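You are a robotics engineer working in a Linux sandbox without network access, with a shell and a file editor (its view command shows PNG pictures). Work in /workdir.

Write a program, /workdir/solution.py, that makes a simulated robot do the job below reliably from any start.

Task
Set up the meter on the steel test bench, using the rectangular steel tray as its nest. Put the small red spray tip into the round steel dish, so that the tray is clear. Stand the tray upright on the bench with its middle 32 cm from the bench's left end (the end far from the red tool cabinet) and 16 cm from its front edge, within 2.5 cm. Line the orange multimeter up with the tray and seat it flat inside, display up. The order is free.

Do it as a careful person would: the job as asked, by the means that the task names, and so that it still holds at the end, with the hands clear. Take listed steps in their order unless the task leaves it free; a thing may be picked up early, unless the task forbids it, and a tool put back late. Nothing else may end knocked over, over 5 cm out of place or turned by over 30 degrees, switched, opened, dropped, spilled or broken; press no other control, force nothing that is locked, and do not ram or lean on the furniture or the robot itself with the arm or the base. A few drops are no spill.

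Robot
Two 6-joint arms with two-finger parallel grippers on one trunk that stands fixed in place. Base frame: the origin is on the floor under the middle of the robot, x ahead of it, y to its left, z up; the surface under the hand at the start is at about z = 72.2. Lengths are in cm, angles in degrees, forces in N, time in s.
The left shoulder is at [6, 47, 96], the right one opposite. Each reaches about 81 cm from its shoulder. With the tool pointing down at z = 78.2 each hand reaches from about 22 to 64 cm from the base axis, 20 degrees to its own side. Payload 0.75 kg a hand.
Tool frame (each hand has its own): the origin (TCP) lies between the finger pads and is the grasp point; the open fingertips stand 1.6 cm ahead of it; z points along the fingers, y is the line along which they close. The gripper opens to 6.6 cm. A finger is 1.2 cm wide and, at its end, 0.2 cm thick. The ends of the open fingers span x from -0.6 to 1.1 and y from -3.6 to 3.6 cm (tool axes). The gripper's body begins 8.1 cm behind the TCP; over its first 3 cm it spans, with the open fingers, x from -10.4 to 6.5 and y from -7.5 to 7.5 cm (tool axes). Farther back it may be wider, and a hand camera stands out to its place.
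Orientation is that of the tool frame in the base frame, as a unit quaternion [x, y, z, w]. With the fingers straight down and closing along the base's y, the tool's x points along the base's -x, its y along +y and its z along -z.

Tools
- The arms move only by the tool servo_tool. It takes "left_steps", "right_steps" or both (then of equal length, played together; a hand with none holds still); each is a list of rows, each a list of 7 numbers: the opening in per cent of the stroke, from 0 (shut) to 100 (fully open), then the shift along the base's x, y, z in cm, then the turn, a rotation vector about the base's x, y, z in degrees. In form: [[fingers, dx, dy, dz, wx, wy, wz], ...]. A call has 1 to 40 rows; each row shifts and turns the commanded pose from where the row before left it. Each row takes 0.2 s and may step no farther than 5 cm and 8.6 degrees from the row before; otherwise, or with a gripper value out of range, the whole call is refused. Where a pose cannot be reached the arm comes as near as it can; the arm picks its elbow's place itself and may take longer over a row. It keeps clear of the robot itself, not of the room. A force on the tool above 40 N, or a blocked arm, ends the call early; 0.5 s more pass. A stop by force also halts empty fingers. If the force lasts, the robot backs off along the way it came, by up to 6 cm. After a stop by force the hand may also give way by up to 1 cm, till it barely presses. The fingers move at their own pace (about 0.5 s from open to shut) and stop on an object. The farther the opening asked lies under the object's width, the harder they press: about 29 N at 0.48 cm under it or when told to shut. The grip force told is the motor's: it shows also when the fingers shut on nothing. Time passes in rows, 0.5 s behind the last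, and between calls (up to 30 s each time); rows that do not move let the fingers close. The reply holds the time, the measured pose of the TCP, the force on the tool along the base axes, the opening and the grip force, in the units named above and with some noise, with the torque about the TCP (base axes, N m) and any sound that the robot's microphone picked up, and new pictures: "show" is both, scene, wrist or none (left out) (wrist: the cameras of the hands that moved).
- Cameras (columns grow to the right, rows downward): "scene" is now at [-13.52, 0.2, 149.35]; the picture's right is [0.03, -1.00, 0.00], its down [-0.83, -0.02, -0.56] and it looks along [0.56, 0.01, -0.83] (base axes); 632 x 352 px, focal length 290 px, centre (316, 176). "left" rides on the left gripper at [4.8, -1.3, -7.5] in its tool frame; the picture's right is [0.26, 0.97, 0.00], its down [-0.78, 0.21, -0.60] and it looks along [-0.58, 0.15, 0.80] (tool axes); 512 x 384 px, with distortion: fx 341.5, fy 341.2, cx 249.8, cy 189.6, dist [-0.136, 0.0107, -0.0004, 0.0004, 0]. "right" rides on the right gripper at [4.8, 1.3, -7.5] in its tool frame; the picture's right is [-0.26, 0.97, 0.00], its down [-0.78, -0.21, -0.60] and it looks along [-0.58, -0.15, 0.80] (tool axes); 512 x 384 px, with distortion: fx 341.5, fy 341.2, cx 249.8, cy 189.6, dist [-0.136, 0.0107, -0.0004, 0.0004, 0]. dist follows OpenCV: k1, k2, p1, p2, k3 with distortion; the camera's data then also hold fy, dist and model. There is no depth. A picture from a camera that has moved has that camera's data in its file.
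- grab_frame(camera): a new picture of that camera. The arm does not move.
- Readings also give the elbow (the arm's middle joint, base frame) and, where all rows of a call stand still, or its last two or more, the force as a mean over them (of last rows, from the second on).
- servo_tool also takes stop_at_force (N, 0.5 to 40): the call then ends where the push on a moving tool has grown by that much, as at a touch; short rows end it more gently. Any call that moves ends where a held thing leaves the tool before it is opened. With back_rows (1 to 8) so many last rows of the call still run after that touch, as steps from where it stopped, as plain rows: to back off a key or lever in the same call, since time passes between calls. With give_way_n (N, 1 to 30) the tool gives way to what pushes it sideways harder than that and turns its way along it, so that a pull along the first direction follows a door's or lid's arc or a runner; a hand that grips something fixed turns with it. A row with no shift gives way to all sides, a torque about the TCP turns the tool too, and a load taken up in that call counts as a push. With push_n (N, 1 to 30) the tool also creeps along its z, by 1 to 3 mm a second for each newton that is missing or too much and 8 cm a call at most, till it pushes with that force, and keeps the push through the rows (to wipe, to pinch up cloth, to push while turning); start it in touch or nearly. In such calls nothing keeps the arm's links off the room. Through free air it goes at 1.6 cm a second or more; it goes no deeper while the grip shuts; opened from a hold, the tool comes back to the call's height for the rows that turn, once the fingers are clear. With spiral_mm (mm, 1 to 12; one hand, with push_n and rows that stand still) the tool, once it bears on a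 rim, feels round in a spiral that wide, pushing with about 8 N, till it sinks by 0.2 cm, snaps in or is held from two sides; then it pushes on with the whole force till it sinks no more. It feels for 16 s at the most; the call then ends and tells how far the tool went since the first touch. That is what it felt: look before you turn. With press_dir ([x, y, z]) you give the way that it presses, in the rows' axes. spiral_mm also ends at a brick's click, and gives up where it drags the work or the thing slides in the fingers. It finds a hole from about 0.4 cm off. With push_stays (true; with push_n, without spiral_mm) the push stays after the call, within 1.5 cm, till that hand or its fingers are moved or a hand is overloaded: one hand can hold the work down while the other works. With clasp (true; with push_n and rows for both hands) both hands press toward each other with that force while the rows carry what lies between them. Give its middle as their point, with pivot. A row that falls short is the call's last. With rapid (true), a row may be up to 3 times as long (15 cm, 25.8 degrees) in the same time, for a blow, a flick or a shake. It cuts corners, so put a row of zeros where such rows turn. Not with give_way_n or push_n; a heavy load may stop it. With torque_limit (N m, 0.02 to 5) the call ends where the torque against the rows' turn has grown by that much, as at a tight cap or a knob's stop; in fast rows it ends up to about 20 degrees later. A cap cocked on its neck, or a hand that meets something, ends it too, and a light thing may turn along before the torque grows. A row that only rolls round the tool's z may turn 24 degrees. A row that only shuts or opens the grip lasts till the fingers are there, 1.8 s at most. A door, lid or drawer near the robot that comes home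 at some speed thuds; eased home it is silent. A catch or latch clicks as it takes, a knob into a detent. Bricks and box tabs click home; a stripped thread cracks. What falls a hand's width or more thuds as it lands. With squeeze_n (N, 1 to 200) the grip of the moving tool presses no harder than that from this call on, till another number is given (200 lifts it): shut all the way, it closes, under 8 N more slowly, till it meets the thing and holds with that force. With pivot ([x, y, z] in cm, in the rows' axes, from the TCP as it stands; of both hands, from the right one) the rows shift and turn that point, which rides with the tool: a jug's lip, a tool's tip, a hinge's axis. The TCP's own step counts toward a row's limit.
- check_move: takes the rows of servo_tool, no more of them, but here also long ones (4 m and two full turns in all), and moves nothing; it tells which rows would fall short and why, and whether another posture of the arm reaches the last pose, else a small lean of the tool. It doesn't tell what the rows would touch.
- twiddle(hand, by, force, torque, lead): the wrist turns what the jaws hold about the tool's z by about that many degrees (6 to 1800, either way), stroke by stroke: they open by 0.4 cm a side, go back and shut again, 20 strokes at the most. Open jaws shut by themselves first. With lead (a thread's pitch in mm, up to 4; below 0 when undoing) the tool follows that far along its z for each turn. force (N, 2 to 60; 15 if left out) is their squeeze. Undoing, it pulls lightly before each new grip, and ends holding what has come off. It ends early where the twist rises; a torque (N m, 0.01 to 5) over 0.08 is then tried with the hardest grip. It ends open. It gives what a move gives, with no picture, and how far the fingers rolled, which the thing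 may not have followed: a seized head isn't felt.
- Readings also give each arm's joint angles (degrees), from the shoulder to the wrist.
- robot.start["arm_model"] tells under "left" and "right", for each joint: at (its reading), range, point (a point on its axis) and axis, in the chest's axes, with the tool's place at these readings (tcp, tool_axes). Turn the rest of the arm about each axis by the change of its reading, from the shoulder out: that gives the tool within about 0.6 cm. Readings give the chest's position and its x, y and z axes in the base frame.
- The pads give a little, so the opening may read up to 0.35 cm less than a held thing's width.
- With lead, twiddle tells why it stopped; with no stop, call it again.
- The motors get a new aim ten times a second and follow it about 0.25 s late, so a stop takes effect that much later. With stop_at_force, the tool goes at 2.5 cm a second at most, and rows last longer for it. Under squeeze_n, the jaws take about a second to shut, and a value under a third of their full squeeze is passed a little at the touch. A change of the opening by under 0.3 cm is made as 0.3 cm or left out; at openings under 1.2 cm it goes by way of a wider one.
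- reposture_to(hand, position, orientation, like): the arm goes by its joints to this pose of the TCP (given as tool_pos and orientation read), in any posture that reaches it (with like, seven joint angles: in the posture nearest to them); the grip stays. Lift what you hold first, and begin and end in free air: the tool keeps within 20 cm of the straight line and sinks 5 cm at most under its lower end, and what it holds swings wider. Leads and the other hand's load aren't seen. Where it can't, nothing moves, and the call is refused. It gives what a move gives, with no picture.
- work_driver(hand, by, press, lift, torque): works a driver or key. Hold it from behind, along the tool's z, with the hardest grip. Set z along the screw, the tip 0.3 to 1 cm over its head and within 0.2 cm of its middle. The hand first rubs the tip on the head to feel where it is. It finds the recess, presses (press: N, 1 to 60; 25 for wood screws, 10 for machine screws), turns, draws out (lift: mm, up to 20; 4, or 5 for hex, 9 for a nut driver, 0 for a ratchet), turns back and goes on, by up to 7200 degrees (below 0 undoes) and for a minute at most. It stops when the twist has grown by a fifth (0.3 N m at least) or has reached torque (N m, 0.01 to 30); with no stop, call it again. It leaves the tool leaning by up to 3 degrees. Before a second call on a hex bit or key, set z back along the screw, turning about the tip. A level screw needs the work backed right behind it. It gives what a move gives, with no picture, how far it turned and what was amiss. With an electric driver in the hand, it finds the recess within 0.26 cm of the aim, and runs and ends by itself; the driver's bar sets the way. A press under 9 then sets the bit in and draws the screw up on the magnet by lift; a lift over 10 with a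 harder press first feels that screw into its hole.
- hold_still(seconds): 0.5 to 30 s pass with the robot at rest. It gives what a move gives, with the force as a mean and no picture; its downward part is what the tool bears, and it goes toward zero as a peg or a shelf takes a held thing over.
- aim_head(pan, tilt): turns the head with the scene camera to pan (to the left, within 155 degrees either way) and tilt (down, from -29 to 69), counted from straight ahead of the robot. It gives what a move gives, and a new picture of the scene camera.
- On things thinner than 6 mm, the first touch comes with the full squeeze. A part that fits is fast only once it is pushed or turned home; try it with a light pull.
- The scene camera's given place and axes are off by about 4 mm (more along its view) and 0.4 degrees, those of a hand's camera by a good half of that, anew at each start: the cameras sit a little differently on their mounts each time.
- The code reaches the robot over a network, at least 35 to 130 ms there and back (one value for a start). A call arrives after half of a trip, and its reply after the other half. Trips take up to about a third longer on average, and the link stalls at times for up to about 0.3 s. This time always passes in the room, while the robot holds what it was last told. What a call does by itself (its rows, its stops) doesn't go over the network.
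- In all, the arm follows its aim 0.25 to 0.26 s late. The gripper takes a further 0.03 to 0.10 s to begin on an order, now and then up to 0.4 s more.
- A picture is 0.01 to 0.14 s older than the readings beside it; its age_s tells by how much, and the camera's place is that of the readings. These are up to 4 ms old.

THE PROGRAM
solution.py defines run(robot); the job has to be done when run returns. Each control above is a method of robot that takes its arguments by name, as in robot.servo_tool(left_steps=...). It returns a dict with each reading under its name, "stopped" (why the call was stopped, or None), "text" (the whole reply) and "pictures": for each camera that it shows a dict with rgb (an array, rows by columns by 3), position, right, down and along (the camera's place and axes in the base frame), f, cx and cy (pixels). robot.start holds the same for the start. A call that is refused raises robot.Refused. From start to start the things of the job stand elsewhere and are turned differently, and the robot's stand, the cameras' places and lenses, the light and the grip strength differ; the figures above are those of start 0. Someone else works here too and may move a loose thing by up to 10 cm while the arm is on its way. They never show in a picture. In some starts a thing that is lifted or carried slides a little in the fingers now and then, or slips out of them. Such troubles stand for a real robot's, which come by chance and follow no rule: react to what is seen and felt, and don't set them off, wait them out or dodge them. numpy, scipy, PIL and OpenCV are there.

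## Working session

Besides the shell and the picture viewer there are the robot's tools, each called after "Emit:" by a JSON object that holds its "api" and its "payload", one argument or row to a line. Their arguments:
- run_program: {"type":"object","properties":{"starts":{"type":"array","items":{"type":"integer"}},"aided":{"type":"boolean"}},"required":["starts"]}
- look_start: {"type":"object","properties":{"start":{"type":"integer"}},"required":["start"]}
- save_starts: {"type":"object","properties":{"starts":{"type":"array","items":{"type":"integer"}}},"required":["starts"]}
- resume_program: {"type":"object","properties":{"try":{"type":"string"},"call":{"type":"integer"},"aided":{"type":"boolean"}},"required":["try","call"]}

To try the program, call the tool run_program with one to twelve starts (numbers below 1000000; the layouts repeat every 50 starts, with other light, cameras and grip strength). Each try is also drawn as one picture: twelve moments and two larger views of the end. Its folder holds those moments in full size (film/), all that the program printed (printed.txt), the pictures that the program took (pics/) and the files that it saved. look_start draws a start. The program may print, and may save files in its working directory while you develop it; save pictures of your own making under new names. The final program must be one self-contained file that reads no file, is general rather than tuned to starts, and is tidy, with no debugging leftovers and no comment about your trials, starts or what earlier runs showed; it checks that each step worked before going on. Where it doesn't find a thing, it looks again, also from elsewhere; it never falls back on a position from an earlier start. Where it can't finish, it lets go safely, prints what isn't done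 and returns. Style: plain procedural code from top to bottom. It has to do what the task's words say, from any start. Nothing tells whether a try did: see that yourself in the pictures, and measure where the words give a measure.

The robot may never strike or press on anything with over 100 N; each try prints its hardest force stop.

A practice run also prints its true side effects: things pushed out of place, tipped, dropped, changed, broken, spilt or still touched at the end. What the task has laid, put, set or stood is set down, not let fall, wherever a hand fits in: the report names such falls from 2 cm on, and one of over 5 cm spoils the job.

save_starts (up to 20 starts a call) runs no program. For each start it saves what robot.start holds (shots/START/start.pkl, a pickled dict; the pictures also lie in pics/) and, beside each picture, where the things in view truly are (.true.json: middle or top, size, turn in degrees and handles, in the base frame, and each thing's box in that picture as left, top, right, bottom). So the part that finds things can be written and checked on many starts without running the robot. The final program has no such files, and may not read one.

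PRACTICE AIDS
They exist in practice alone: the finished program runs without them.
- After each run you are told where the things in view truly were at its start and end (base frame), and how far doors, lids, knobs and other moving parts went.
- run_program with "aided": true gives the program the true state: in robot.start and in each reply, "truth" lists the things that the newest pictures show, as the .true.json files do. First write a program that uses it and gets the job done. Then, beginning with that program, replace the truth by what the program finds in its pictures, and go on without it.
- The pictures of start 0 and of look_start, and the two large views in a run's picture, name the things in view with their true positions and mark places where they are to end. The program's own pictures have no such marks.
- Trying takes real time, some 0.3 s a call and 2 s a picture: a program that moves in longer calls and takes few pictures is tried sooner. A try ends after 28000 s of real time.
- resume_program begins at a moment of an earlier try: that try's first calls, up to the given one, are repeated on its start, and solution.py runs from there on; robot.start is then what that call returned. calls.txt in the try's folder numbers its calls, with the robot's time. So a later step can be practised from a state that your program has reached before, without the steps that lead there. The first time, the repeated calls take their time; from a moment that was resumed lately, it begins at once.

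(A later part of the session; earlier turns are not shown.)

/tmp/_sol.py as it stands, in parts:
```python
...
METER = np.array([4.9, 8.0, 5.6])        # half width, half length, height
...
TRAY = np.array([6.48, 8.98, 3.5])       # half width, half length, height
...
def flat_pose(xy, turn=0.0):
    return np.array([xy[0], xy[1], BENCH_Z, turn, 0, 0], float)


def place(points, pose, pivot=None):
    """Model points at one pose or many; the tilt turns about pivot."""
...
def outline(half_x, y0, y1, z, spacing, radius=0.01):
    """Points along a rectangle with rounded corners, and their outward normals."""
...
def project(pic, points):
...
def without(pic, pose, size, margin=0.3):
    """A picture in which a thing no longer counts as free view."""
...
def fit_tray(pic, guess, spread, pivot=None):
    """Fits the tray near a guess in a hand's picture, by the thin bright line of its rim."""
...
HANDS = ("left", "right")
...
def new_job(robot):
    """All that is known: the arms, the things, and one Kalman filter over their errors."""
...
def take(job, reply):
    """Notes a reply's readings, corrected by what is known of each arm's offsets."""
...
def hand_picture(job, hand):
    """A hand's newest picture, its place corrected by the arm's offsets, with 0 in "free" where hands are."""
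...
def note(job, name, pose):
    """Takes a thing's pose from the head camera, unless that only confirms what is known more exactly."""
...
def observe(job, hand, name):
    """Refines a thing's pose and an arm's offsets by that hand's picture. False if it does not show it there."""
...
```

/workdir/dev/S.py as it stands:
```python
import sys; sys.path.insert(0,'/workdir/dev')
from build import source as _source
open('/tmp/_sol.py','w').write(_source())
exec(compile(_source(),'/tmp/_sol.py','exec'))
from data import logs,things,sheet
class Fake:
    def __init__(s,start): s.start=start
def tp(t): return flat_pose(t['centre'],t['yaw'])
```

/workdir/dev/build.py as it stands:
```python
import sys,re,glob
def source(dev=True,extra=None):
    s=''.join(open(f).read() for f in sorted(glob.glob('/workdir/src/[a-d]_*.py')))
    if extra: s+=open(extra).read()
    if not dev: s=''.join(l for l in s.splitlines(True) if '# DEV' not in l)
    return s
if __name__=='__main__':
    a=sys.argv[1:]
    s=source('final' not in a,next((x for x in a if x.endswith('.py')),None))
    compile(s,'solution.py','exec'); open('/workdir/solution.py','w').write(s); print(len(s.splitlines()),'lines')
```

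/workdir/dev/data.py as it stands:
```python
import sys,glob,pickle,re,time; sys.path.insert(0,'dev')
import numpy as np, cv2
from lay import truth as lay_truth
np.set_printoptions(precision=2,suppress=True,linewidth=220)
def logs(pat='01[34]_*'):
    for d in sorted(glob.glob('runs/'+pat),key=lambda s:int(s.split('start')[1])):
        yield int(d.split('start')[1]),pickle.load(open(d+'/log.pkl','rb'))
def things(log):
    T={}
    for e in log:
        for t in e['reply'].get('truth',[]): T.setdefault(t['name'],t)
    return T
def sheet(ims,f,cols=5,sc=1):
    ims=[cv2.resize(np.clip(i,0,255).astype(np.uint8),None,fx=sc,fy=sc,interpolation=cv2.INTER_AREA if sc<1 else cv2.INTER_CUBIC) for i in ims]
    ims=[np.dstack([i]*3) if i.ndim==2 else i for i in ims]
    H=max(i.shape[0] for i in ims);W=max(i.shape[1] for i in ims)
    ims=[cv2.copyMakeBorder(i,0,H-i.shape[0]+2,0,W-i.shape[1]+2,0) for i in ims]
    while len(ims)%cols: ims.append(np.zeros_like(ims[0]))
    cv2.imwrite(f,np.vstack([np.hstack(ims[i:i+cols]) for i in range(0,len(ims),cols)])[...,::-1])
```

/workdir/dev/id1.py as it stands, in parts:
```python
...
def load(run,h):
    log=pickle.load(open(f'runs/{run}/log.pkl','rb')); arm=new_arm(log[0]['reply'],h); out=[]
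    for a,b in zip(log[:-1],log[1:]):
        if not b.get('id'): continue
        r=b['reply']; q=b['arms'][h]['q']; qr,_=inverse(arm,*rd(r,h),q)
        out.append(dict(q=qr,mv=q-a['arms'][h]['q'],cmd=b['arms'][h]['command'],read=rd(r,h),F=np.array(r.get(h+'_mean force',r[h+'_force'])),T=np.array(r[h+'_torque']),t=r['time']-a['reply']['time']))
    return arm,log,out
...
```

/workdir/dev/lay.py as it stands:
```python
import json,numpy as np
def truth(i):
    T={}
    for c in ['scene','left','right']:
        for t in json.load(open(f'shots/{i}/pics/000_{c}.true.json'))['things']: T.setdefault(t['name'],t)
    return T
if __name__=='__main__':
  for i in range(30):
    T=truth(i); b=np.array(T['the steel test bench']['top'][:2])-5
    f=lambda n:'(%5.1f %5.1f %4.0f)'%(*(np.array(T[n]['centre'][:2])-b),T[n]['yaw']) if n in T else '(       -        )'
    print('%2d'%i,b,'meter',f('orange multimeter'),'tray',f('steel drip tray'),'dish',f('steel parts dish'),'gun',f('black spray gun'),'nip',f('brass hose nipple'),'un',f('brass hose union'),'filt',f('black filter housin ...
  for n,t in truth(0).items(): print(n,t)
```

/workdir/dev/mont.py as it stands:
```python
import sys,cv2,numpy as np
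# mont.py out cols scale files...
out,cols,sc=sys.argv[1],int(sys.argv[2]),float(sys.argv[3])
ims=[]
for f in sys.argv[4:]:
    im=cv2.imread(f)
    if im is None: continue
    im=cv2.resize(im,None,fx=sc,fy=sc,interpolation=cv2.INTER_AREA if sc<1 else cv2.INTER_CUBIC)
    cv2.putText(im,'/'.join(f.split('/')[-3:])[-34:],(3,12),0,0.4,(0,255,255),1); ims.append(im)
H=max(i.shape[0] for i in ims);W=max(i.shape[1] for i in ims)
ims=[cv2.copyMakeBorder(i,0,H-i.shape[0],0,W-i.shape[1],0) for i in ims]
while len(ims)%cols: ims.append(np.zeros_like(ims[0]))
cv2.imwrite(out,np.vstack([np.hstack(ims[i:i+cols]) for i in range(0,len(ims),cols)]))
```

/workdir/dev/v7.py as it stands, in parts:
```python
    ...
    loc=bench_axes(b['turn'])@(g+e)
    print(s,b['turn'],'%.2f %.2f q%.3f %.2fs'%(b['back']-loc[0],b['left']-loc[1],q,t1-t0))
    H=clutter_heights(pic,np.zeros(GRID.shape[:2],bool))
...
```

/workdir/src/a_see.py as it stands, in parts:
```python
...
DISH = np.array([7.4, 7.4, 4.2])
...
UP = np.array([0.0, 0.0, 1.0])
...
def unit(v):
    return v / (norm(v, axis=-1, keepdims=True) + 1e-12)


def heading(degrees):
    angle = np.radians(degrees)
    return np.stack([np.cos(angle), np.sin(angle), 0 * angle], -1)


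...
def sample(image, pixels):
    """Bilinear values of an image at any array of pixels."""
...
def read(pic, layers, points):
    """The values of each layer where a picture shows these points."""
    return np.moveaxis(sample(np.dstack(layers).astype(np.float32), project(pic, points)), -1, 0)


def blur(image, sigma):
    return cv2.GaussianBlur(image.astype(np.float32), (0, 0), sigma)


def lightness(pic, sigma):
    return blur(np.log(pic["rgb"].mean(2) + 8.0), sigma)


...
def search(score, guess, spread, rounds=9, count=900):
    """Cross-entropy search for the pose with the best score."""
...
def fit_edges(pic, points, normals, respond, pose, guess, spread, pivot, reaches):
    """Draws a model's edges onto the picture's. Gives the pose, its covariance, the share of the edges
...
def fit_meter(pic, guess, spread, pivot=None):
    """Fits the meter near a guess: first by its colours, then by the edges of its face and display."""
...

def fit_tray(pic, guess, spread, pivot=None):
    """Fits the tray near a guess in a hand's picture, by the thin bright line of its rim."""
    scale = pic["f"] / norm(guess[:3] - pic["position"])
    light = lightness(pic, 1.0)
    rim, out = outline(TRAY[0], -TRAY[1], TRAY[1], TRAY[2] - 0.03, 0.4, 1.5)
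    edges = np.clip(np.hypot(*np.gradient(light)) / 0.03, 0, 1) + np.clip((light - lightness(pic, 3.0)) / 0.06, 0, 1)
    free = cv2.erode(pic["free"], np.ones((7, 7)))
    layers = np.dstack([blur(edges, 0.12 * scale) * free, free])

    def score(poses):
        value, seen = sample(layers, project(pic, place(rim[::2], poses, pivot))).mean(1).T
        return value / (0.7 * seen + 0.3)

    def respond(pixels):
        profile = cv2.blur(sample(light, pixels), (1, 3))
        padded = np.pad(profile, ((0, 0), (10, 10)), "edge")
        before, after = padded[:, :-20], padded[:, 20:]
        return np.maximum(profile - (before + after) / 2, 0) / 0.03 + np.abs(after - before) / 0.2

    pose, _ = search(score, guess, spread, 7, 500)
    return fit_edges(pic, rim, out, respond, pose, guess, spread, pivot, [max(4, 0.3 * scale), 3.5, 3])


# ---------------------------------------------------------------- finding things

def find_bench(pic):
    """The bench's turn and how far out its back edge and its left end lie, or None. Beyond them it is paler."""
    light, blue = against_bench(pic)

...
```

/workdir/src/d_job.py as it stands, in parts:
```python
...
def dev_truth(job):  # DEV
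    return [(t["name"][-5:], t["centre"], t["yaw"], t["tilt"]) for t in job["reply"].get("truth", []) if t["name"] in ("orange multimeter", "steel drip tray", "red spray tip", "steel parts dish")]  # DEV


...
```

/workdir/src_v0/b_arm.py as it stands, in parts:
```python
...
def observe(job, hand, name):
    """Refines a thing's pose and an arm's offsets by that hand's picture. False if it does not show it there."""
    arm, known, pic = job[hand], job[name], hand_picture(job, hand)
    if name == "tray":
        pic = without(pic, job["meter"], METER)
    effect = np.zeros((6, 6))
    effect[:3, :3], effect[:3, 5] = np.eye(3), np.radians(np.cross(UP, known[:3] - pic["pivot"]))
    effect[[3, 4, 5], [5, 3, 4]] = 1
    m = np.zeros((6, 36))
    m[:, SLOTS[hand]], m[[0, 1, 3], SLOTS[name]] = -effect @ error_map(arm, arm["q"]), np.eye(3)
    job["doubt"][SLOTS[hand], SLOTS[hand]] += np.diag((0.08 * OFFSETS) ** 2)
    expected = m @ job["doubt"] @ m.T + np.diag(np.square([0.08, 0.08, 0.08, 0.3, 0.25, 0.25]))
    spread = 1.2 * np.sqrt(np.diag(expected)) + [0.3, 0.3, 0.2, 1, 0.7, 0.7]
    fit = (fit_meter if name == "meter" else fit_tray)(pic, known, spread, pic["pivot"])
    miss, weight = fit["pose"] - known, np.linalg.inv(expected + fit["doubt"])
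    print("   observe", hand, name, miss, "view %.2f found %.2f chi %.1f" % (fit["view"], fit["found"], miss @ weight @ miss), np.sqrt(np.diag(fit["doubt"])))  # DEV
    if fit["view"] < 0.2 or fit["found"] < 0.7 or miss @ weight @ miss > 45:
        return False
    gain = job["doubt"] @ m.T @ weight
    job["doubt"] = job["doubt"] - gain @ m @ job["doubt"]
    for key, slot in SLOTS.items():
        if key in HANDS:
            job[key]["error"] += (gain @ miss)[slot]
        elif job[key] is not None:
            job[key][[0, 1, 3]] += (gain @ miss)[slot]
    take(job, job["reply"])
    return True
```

```bash
cd /workdir; head -24 runs/015_start13/printed.txt | cut -c1-260; P=runs/015_start13/pics; ls $P | grep png | head -8; python3 dev/mont.py viz/a.png 3 1 $P/003_left.png $P/004_left.png runs/015_start13/film/*01*; ls runs/015_start13/film
cat > dev/w4.py <<'EOF'
from S import *
log=pickle.load(open('runs/015_start13/log.pkl','rb'))
for k in range(3,9):
    e=log[k]; a=e['job']['left']; print(k,a['p'],a['R'][:,1],a['R'][:,2],a['width'],e['reply']['left_force'],e['reply']['stopped'],e['job']['tray'])
EOF
python3 dev/w4.py
```

```text
   #1 ('l', array([0.01, 0.  , 0.14]), array([ 0., 88.,  7.]), 13) ('r', array([0.26, 0.26, 0.07]), array([ 0., 92., 17.]), 13)
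   meter [ 31.45 -11.9   72.2   78.5    0.     0.  ] 0.9230769230769231 1.0
   tray [40.5  22.22 72.2  92.32 -0.   -0.  ] 0.5647746728156265
   dish [57.02  5.06] 0.46642393
   tip [40.5 22.5] 4.832237
== t 4.2 [] {'goal': array([37. , 10.5, 72.2, 90. ,  0. ,  0. ]), 'meter': array([ 31.45, -11.9 ,  72.2 ,  78.5 ,   0.  ,   0.  ]), 'tray': array([40.5 , 22.22, 72.2 , 92.32, -0.  , -0.  ]), 'dish': array([57.02,  5.06, 72.2 , -1.68,  0.  , -0.  ]), 'tip': arr
   plan_tray left (0, 0, -90, 0) 0.0
   #3 ('l', array([-0.14,  0.02,  0.28]), array([ 0., 59.,  4.]), 12)
   observe left tray [ 1.79  0.5  -3.31  0.07 -2.44  4.62] view 0.55 found 0.88 chi 28.6 [0.23 0.45 0.74 0.71 1.44 1.25]
   #4 ('l', array([-0.2 , -0.08, -0.05]), array([ 4., 46., 26.]), 7)
   observe left tray [-0.44  0.6  -0.58  0.75  0.2   0.79] view 0.24 found 0.81 chi 8.4 [1.65 0.45 1.61 0.82 3.92 5.08]
Stopped: stopped in row 6 (left hand): the force on the tool passed its limit at 43 N (the readings are from after the stop); the commanded pose is now the measured one
   tray width 3.99
   #7 ('l', array([ 0.25, -0.14,  0.35]), array([ 4., 46., 26.]), 10)
== done False
   #8 ('l', array([ 0.02, -0.1 ,  0.17]), array([ 3., 83.,  4.]), 10)
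   meter [ 31.45 -11.9   72.2   78.48   0.     0.  ] 0.9230769230769231 1.0
   tray [41.17 22.05 72.2  90.91 -0.    0.  ] 0.5307909459855606
   dish [56.97  5.02] 0.50058687
   tip [41.5 22. ] 4.62081
== t 19.8 [] {'goal': array([37. , 10.5, 72.2, 90. ,  0. ,  0. ]), 'meter': array([ 31.45, -11.9 ,  72.2 ,  78.5 ,   0.  ,   0.  ]), 'tray': array([41.09, 22.25, 72.2 , 91.95, -0.  , -0.  ]), 'dish': array([56.97,  5.02, 72.2 , -1.73,  0.  , -0.  ]), 'tip': ar
   plan_tray left (0, 0, -90, 0) 0.0
   #10 ('l', array([ 0.26, -0.21, -0.02]), array([ 3., 54.,  2.]), 12)
   observe left tray [ 1.26 -0.08 -0.31 -1.39 -1.85 -0.14] view 0.51 found 0.91 chi 47.8 [0.14 0.32 0.6  0.61 1.2  1.  ]
000_left.png
000_right.png
000_scene.png
002_scene.png
003_left.png
004_left.png
011_scene.png
012_left.png
00_0s.png
01_11s.png
02_26s.png
03_34s.png
04_50s.png
05_58s.png
06_74s.png
07_89s.png
08_105s.png
09_114s.png
10_130s.png
11_138s.png
3 [28.95 27.52 90.42] [0.59 0.81 0.  ] [-0.01  0.01 -1.  ] 3.99 [-8.4, 8.4, -0.8] None [40.5  22.22 72.2  92.32 -0.   -0.  ]
4 [41.61 28.73 79.15] [-0.02  1.   -0.  ] [-0. -0. -1.] 3.99 [4.0, -3.5, 5.0] None [41.34 22.16 72.2  91.18 -0.   -0.  ]
5 [42.01 28.21 78.03] [-0.03  1.   -0.03] [ 0.04 -0.03 -1.  ] 3.99 [1.7, -0.6, 2.0] stopped in row 6 (left hand): the force on the tool passed its limit at 43 N (the readings are from after the stop); the commanded pose is now the measured one [41.09 22.25 72.2  91.95 -0.   -0.  ]
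6 [41.98 28.17 78.05] [-0.03  1.   -0.03] [ 0.04 -0.03 -1.  ] 3.51 [4.3, -2.4, 0.7] None [41.09 22.25 72.2  91.95 -0.   -0.  ]
7 [41.49 28.49 83.7 ] [-0.03  1.   -0.02] [ 0.03 -0.02 -1.  ] 3.48 [-3.7, 0.9, -9.4] None [41.09 22.25 72.2  91.95 -0.   -0.  ]
8 [ 29.98  44.1  104.83] [-0.  1.  0.] [-0.  0. -1.] 6.6 [-0.3, -1.7, -9.7] None [41.09 22.25 72.2  91.95 -0.   -0.  ]
```

View /workdir/viz/a.png

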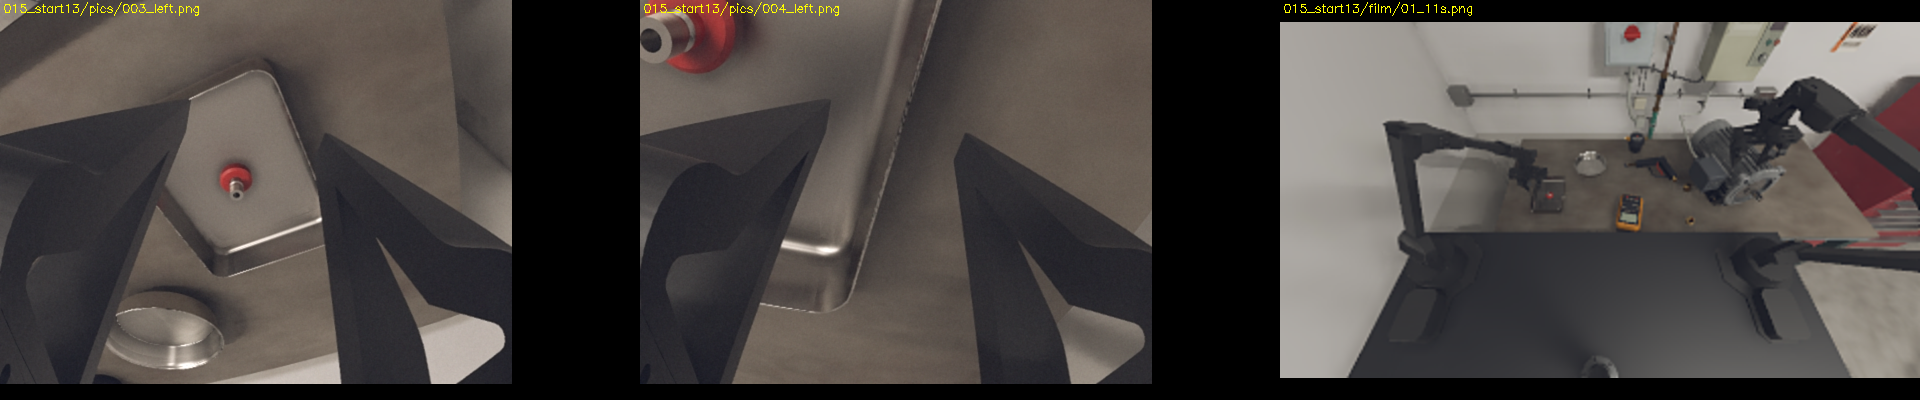

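```bash
cd /workdir; cat > dev/w5.py <<'EOF'
from S import *
import io,contextlib
# reference tray fits
cases=[]
with contextlib.redirect_stdout(io.StringIO()):
  for i,log in logs():
    T=things(log); job=new_job(Fake(log[0]['reply'])); take(job,log[2]['reply'])
    note(job,'meter',tp(T['orange multimeter'])); note(job,'tray',tp(T['steel drip tray']))
    take(job,log[3]['reply'])
    for h in HANDS: observe(job,h,'meter')
    for k in (5,6,7):
        if k<len(log) and 'left' in log[k]['reply']['pictures']:
            take(job,log[k]['reply'])
            if observe(job,'left','tray'):
                pic=without(hand_picture(job,'left'),job['meter'],METER)
                f=fit_tray(pic,job['tray'],np.array([.3,.3,.3,1,1,1]),pic['pivot']); cases.append((f'{i}/{k}',pic,f))
  log=pickle.load(open('runs/015_start13/log.pkl','rb'))
  job=new_job(Fake(log[0]['reply']))
  for k,e in enumerate(log):
    T={t['name']:t for t in e['reply'].get('truth',[])}
    if 'left' in e['reply']['pictures'] and 'steel drip tray' in T and k>0 and k<30:
        take(job,e['reply']); job['left']['error']=np.zeros(15)
        note(job,'meter',flat_pose([31,-12.3],78)); job['tray']=None; note(job,'tray',tp(T['steel drip tray']))
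        pic=hand_picture(job,'left'); g=job['tray']+[-.3,.3,0,1,0,0]
        f=fit_tray(pic,g,np.array([.5,.5,.3,2,1,1]),pic['pivot']); cases.append((f'13b/{k}',pic,f))
pickle.dump(cases,open('dev/traycases.pkl','wb'))
ims=[]
for n,pic,f in cases[1::3][:12]+cases[-4:]:
    im=pic['rgb'].copy()
    for d,z,c in ((0,3.47,(255,0,0)),(0.55,0.65,(0,255,0)),(0.15,0.3,(0,128,255))):
        for p in project(pic,place(outline(TRAY[0]-d,d-TRAY[1],TRAY[1]-d,z,1.0,1.5)[0],f['pose'],pic['pivot'])): cv2.circle(im,tuple(int(v) for v in p.round()),1,c,-1)
    cv2.putText(im,n+' %.2f %.2f'%(f['view'],f['found']),(3,14),0,0.5,(255,255,0),1); ims.append(im)
sheet(ims,'viz/a.png',4)
print(len(cases))
EOF
python3 dev/w5.py
```

```text
46
```

View /workdir/viz/a.png

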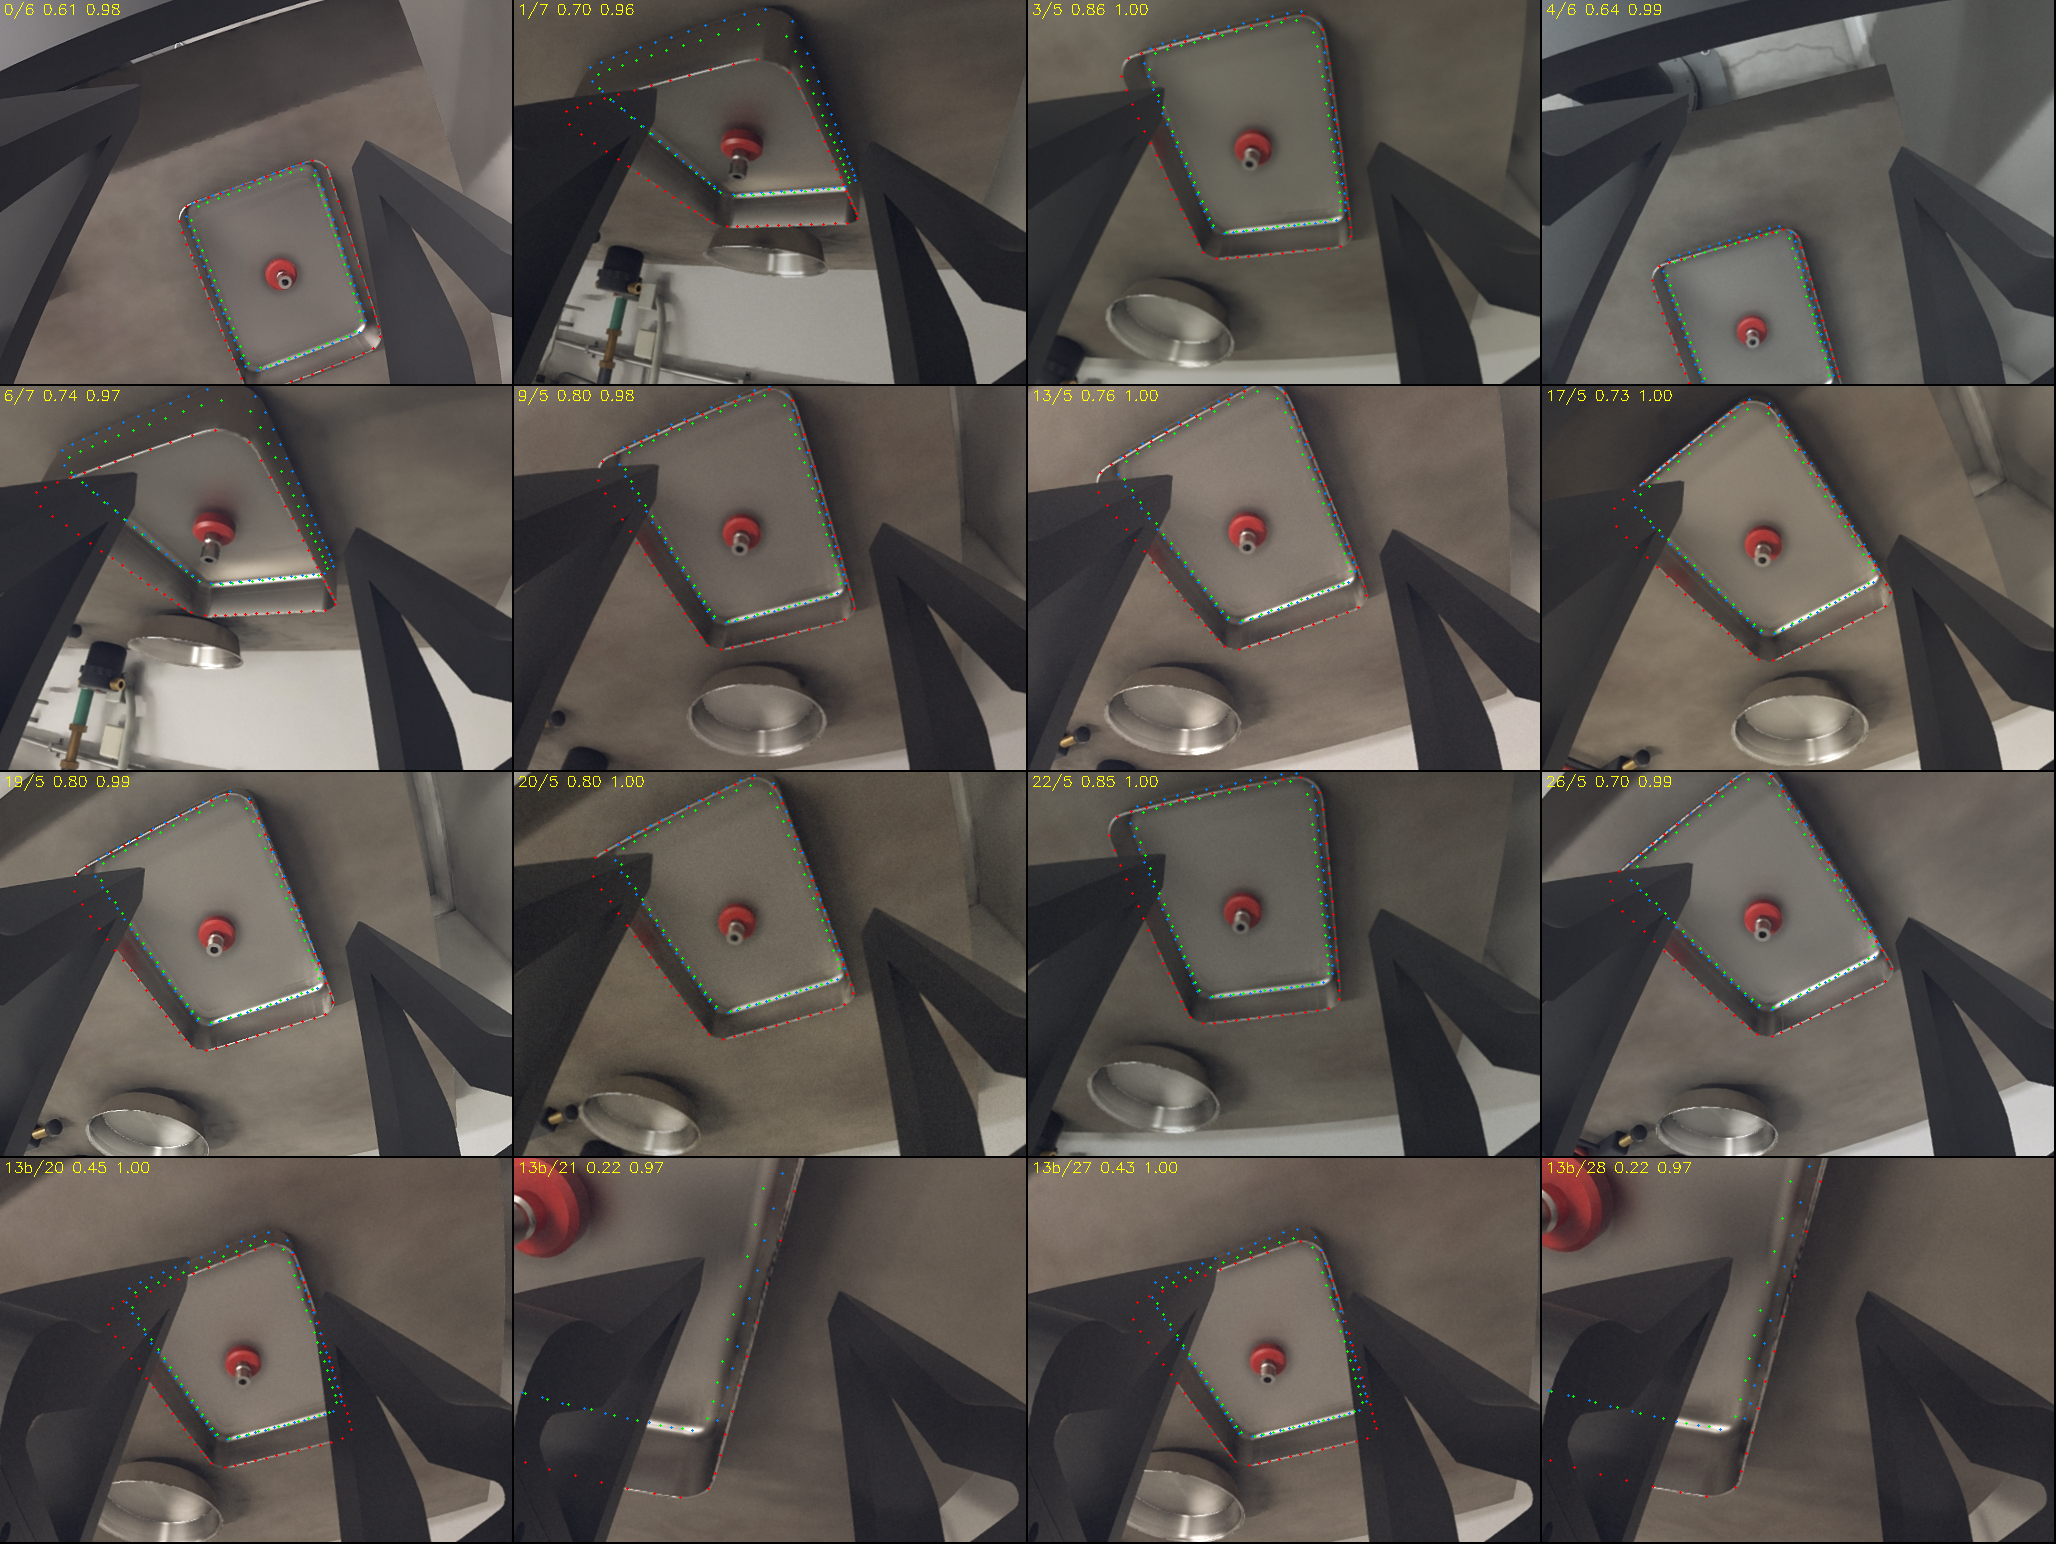

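```bash
cd /workdir; python3 - <<'EOF'
s=open('src/a_see.py').read()
a=s.index('def fit_tray'); b=s.index('# ---------------------------------------------------------------- finding things')
s=s[:a]+'''def fit_tray(pic, guess, spread, pivot=None):
    """Fits the tray near a guess in a hand's picture, by the thin bright line of its rim and the foot of its far walls."""
    scale = pic["f"] / norm(guess[:3] - pic["position"])
    light = lightness(pic, 1.0)
    rim, out = outline(TRAY[0], -TRAY[1], TRAY[1], TRAY[2] - 0.03, 0.4, 1.5)
    far = (unit(place(rim, guess) - pic["position"]) * place(out, guess * [0, 0, 0, 1, 0, 0])).sum(1) > 0.25
    foot = (rim - 0.55 * out - 2.8 * UP)[far][::2]
    probes, weights = np.vstack([rim[::2], foot]), np.r_[np.ones(len(rim[::2])), np.full(len(foot), FW)]
    edges = np.clip(np.hypot(*np.gradient(light)) / 0.03, 0, 1) + np.clip((light - lightness(pic, 3.0)) / 0.06, 0, 1)
    free = cv2.erode(pic["free"], np.ones((7, 7)))
    layers = np.dstack([blur(edges, 0.12 * scale) * free, free])

    def score(poses):
        value, seen = np.average(sample(layers, project(pic, place(probes, poses, pivot))), 1, weights).T
        return value / (0.7 * seen + 0.3)

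    def respond(pixels):
        profile = cv2.blur(sample(light, pixels), (1, 3))
        padded = np.pad(profile, ((0, 0), (10, 10)), "edge")
        before, after = padded[:, :-20], padded[:, 20:]
        return np.maximum(profile - (before + after) / 2, 0) / 0.03 + np.abs(after - before) / 0.2

    pose, _ = search(score, guess, spread, *SR)
    return fit_edges(pic, rim, out, respond, pose, guess, spread, pivot, [max(4, 0.3 * scale), 3.5, 3])


FW, SR = 1, (7, 500)
'''+s[b:]
open('src/a_see.py','w').write(s)
EOF
cat > dev/w6.py <<'EOF'
import S
from S import *
cases=pickle.load(open('dev/traycases.pkl','rb'))
cases=[c for c in cases if c[2]['view']>0.4]
for FW,SR in ((1e-6,(7,500)),(1,(7,500)),(1,(9,900)),(0.6,(9,900))):
    S.FW,S.SR=FW,SR; rng=np.random.default_rng(1); bad=[];n=0; t0=time.time()
    for name,pic,f in cases:
        for k in range(3):
            sig=np.array([1,1,.8,3,2.5,2.5]); g=f['pose']+rng.normal(size=6)*sig
            r=fit_tray(pic,g,1.2*sig+[.3,.3,.2,1,.7,.7],pic['pivot']); d=r['pose']-f['pose']; n+=1
            if d@np.linalg.inv(f['doubt'])@d>30: bad.append((name,round(r['found'],2),round(d[2],1)))
    print(FW,SR,len(bad),n,round((time.time()-t0)/n,2),[(a,float(b),float(c)) for a,b,c in bad if b>0.7])
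EOF
python3 dev/w6.py
```

```text
1e-06 (7, 500) 47 117 0.08 [('0/5', 0.97, -3.6), ('0/5', 0.97, -3.7), ('0/6', 0.93, -2.0), ('0/6', 0.93, -2.1), ('0/6', 0.92, -2.0), ('1/5', 0.9, -2.9), ('2/5', 0.89, -3.1), ('2/6', 0.82, -2.1), ('3/5', 0.89, -3.3), ('3/5', 0.9, -3.3), ('3/5', 0.89, -3.3), ('4/5', 0.95, -3.8), ('4/5', 0.96, -3.8), ('6/5', 0.94, -4.0), ('6/5', 0.94, -4.0), ('6/5', 0.94, -4.0), ('7/5', 0.85, -2.4), ('9/5', 0.94, -3.6), ('9/5', 0.94, -3.6), ('13/5', 0.94, -3.6), ('13/5', 0.94, -3.5), ('13/5', 0.94, -3.7), ('13/7', 0.9, -4.6), ('13/7', 0.9, -4.6), ('17/5', 0.92, -3.8), ('17/5', 0.94, -3.9), ('17/6', 0.91, -3.3), ('17/6', 0.92, -3.3), ('17/6', 0.96, -3.4), ('17/7', 0.92, -4.7), ('17/7', 0.92, -4.6), ('19/5', 0.94, -3.9), ('19/5', 0.94, -3.9), ('19/7', 0.9, -4.8), ('20/6', 0.92, -0.2), ('22/5', 0.88, -2.3), ('26/5', 0.97, -4.0), ('26/7', 0.88, -4.1), ('13b/3', 0.92, -3.1), ('13b/10', 0.9, -3.2), ('13b/13', 0.91, -3.8), ('13b/20', 0.86, -3.4), ('13b/20', 0.9, -2.0), ('13b/20', 0.88, -3.6), ('13b/27', 0.95, -3.6)]
1 (7, 500) 1 117 0.08 [('3/6', 0.95, -2.2)]
1 (9, 900) 0 117 0.15 []
0.6 (9, 900) 0 117 0.14 []
```

```bash
cd /workdir; python3 - <<'EOF'
s=open('src/a_see.py').read()
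s=s.replace('''def fit_tray(pic, guess, spread, pivot=None):
    """Fits the tray near a guess in a hand's picture, by the thin bright line of its rim and the foot of its far walls."""''','''def fit_vessel(pic, size, guess, spread, pivot=None):
    """Fits the tray or the dish near a guess in a hand's picture, by its thin bright rim and the foot of its far wall."""''')
s=s.replace("rim, out = outline(TRAY[0], -TRAY[1], TRAY[1], TRAY[2] - 0.03, 0.4, 1.5)","rim, out = outline(size[0], -size[1], size[1], size[2] - 0.03, 0.4, 1.5 if size is TRAY else size[0] - 0.01)")
s=s.replace("(rim - 0.55 * out - 2.8 * UP)","(rim - 0.55 * out - (size[2] - 0.7) * UP)")
s=s.replace("np.full(len(foot), FW)","np.full(len(foot), 0.8)").replace("spread, *SR)","spread)").replace("FW, SR = 1, (7, 500)\n","").replace("[max(4, 0.3 * scale), 3.5, 3])\n\n\n\n","[max(4, 0.3 * scale), 3.5, 3])\n\n\n")
open('src/a_see.py','w').write(s)
s=open('src/b_arm.py').read()
s=s.replace('''    fit = (fit_meter if name == "meter" else fit_tray)(pic, known, spread, pic["pivot"])
''','''    fit = fit_meter(pic, known, spread, pic["pivot"]) if name == "meter" else fit_vessel(pic, TRAY, known, spread, pic["pivot"])
''')
open('src/b_arm.py','w').write(s)
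EOF
cat > dev/w7.py <<'EOF'
from S import *
from lay import truth
cases=pickle.load(open('dev/traycases.pkl','rb'))
L={i:things(l) for i,l in logs()}
ims=[]
for name,pic,f in cases:
    if 'b' in name or '/6' in name: continue
    T=L[int(name.split('/')[0])]; d=tp(T['steel parts dish']); d[:2]+=f['pose'][:2]-tp(T['steel drip tray'])[:2]
    r=fit_vessel(pic,DISH,d,np.array([3,3,.2,.01,.5,.5]),pic['pivot'])
    if r['view']<0.3: continue
    print(name,r['pose']-d,round(r['view'],2),round(r['found'],2))
    im=pic['rgb'].copy()
    for dd,z,c in ((0,4.17,(255,0,0)),(0.55,0.7,(0,255,0))):
        for p in project(pic,place(heading(np.arange(0,360,10))*(7.4-dd)+UP*z,r['pose'],pic['pivot'])): cv2.circle(im,tuple(int(v) for v in p.round()),0,c,-1)
    c=project(pic,d[:3]+2*UP).astype(int); im=np.pad(im,((100,100),(100,100),(0,0)))[c[1]+30:c[1]+170,c[0]:c[0]+200]; ims.append(im)
sheet(ims[:16],'viz/a.png',4,2.4)
EOF
python3 dev/w7.py
```

```text
0/5 [ 0.42 -0.48 -0.08  0.    0.59  0.06] 0.87 0.95
1/5 [ 0.4  -0.28 -0.24  0.    0.68 -0.28] 1.0 0.93
1/7 [-0.61  0.48 -0.04 -0.   -0.02 -0.81] 1.0 0.77
2/5 [ 0.33 -0.81 -0.11  0.    0.19  0.32] 1.0 0.88
3/5 [ 0.44 -0.34  0.04 -0.    0.6   0.31] 0.84 0.81
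4/5 [ 0.41 -0.37 -0.07  0.    0.29  0.3 ] 0.64 0.9
6/5 [ 0.58 -0.39 -0.1   0.    0.41  0.26] 1.0 0.9
6/7 [-0.07  0.39 -0.11  0.    0.13 -0.71] 1.0 0.75
7/5 [ 0.61 -0.28  0.01 -0.    0.37  0.34] 0.84 0.84
7/7 [-0.82  0.78  0.11  0.   -0.54 -0.33] 1.0 0.83
9/5 [ 0.5  -0.15 -0.18 -0.    0.27 -0.06] 1.0 0.94
9/7 [-1.06  0.49  0.13 -0.   -0.45 -0.51] 1.0 0.74
13/5 [ 0.26 -0.54 -0.21  0.    0.56 -0.35] 0.91 0.9
13/7 [-0.29  0.27  0.19 -0.    0.58 -0.63] 1.0 0.79
17/5 [ 0.61 -0.21 -0.23 -0.    0.64  0.02] 1.0 0.97
17/7 [ 0.01  0.3   0.14 -0.    1.08 -0.57] 1.0 0.74
19/5 [ 0.24 -0.44  0.07 -0.    1.17 -0.36] 0.59 0.91
19/7 [ 0.01  0.22  0.12 -0.    0.68 -0.68] 1.0 0.8
20/5 [ 0.35 -0.38 -0.01 -0.    0.41  0.01] 0.69 0.89
20/7 [ 0.38 -0.08  0.04 -0.    0.8  -0.59] 0.74 0.74
22/5 [ 0.49 -0.61 -0.07  0.    0.06  0.85] 0.73 0.93
22/7 [-0.81  0.54  0.08 -0.   -0.47 -0.25] 0.86 0.88
26/5 [ 0.33 -0.7  -0.01  0.    0.33  0.36] 0.74 0.96
26/7 [ 0.2   0.1   0.17  0.    0.18 -0.02] 0.91 0.83
```

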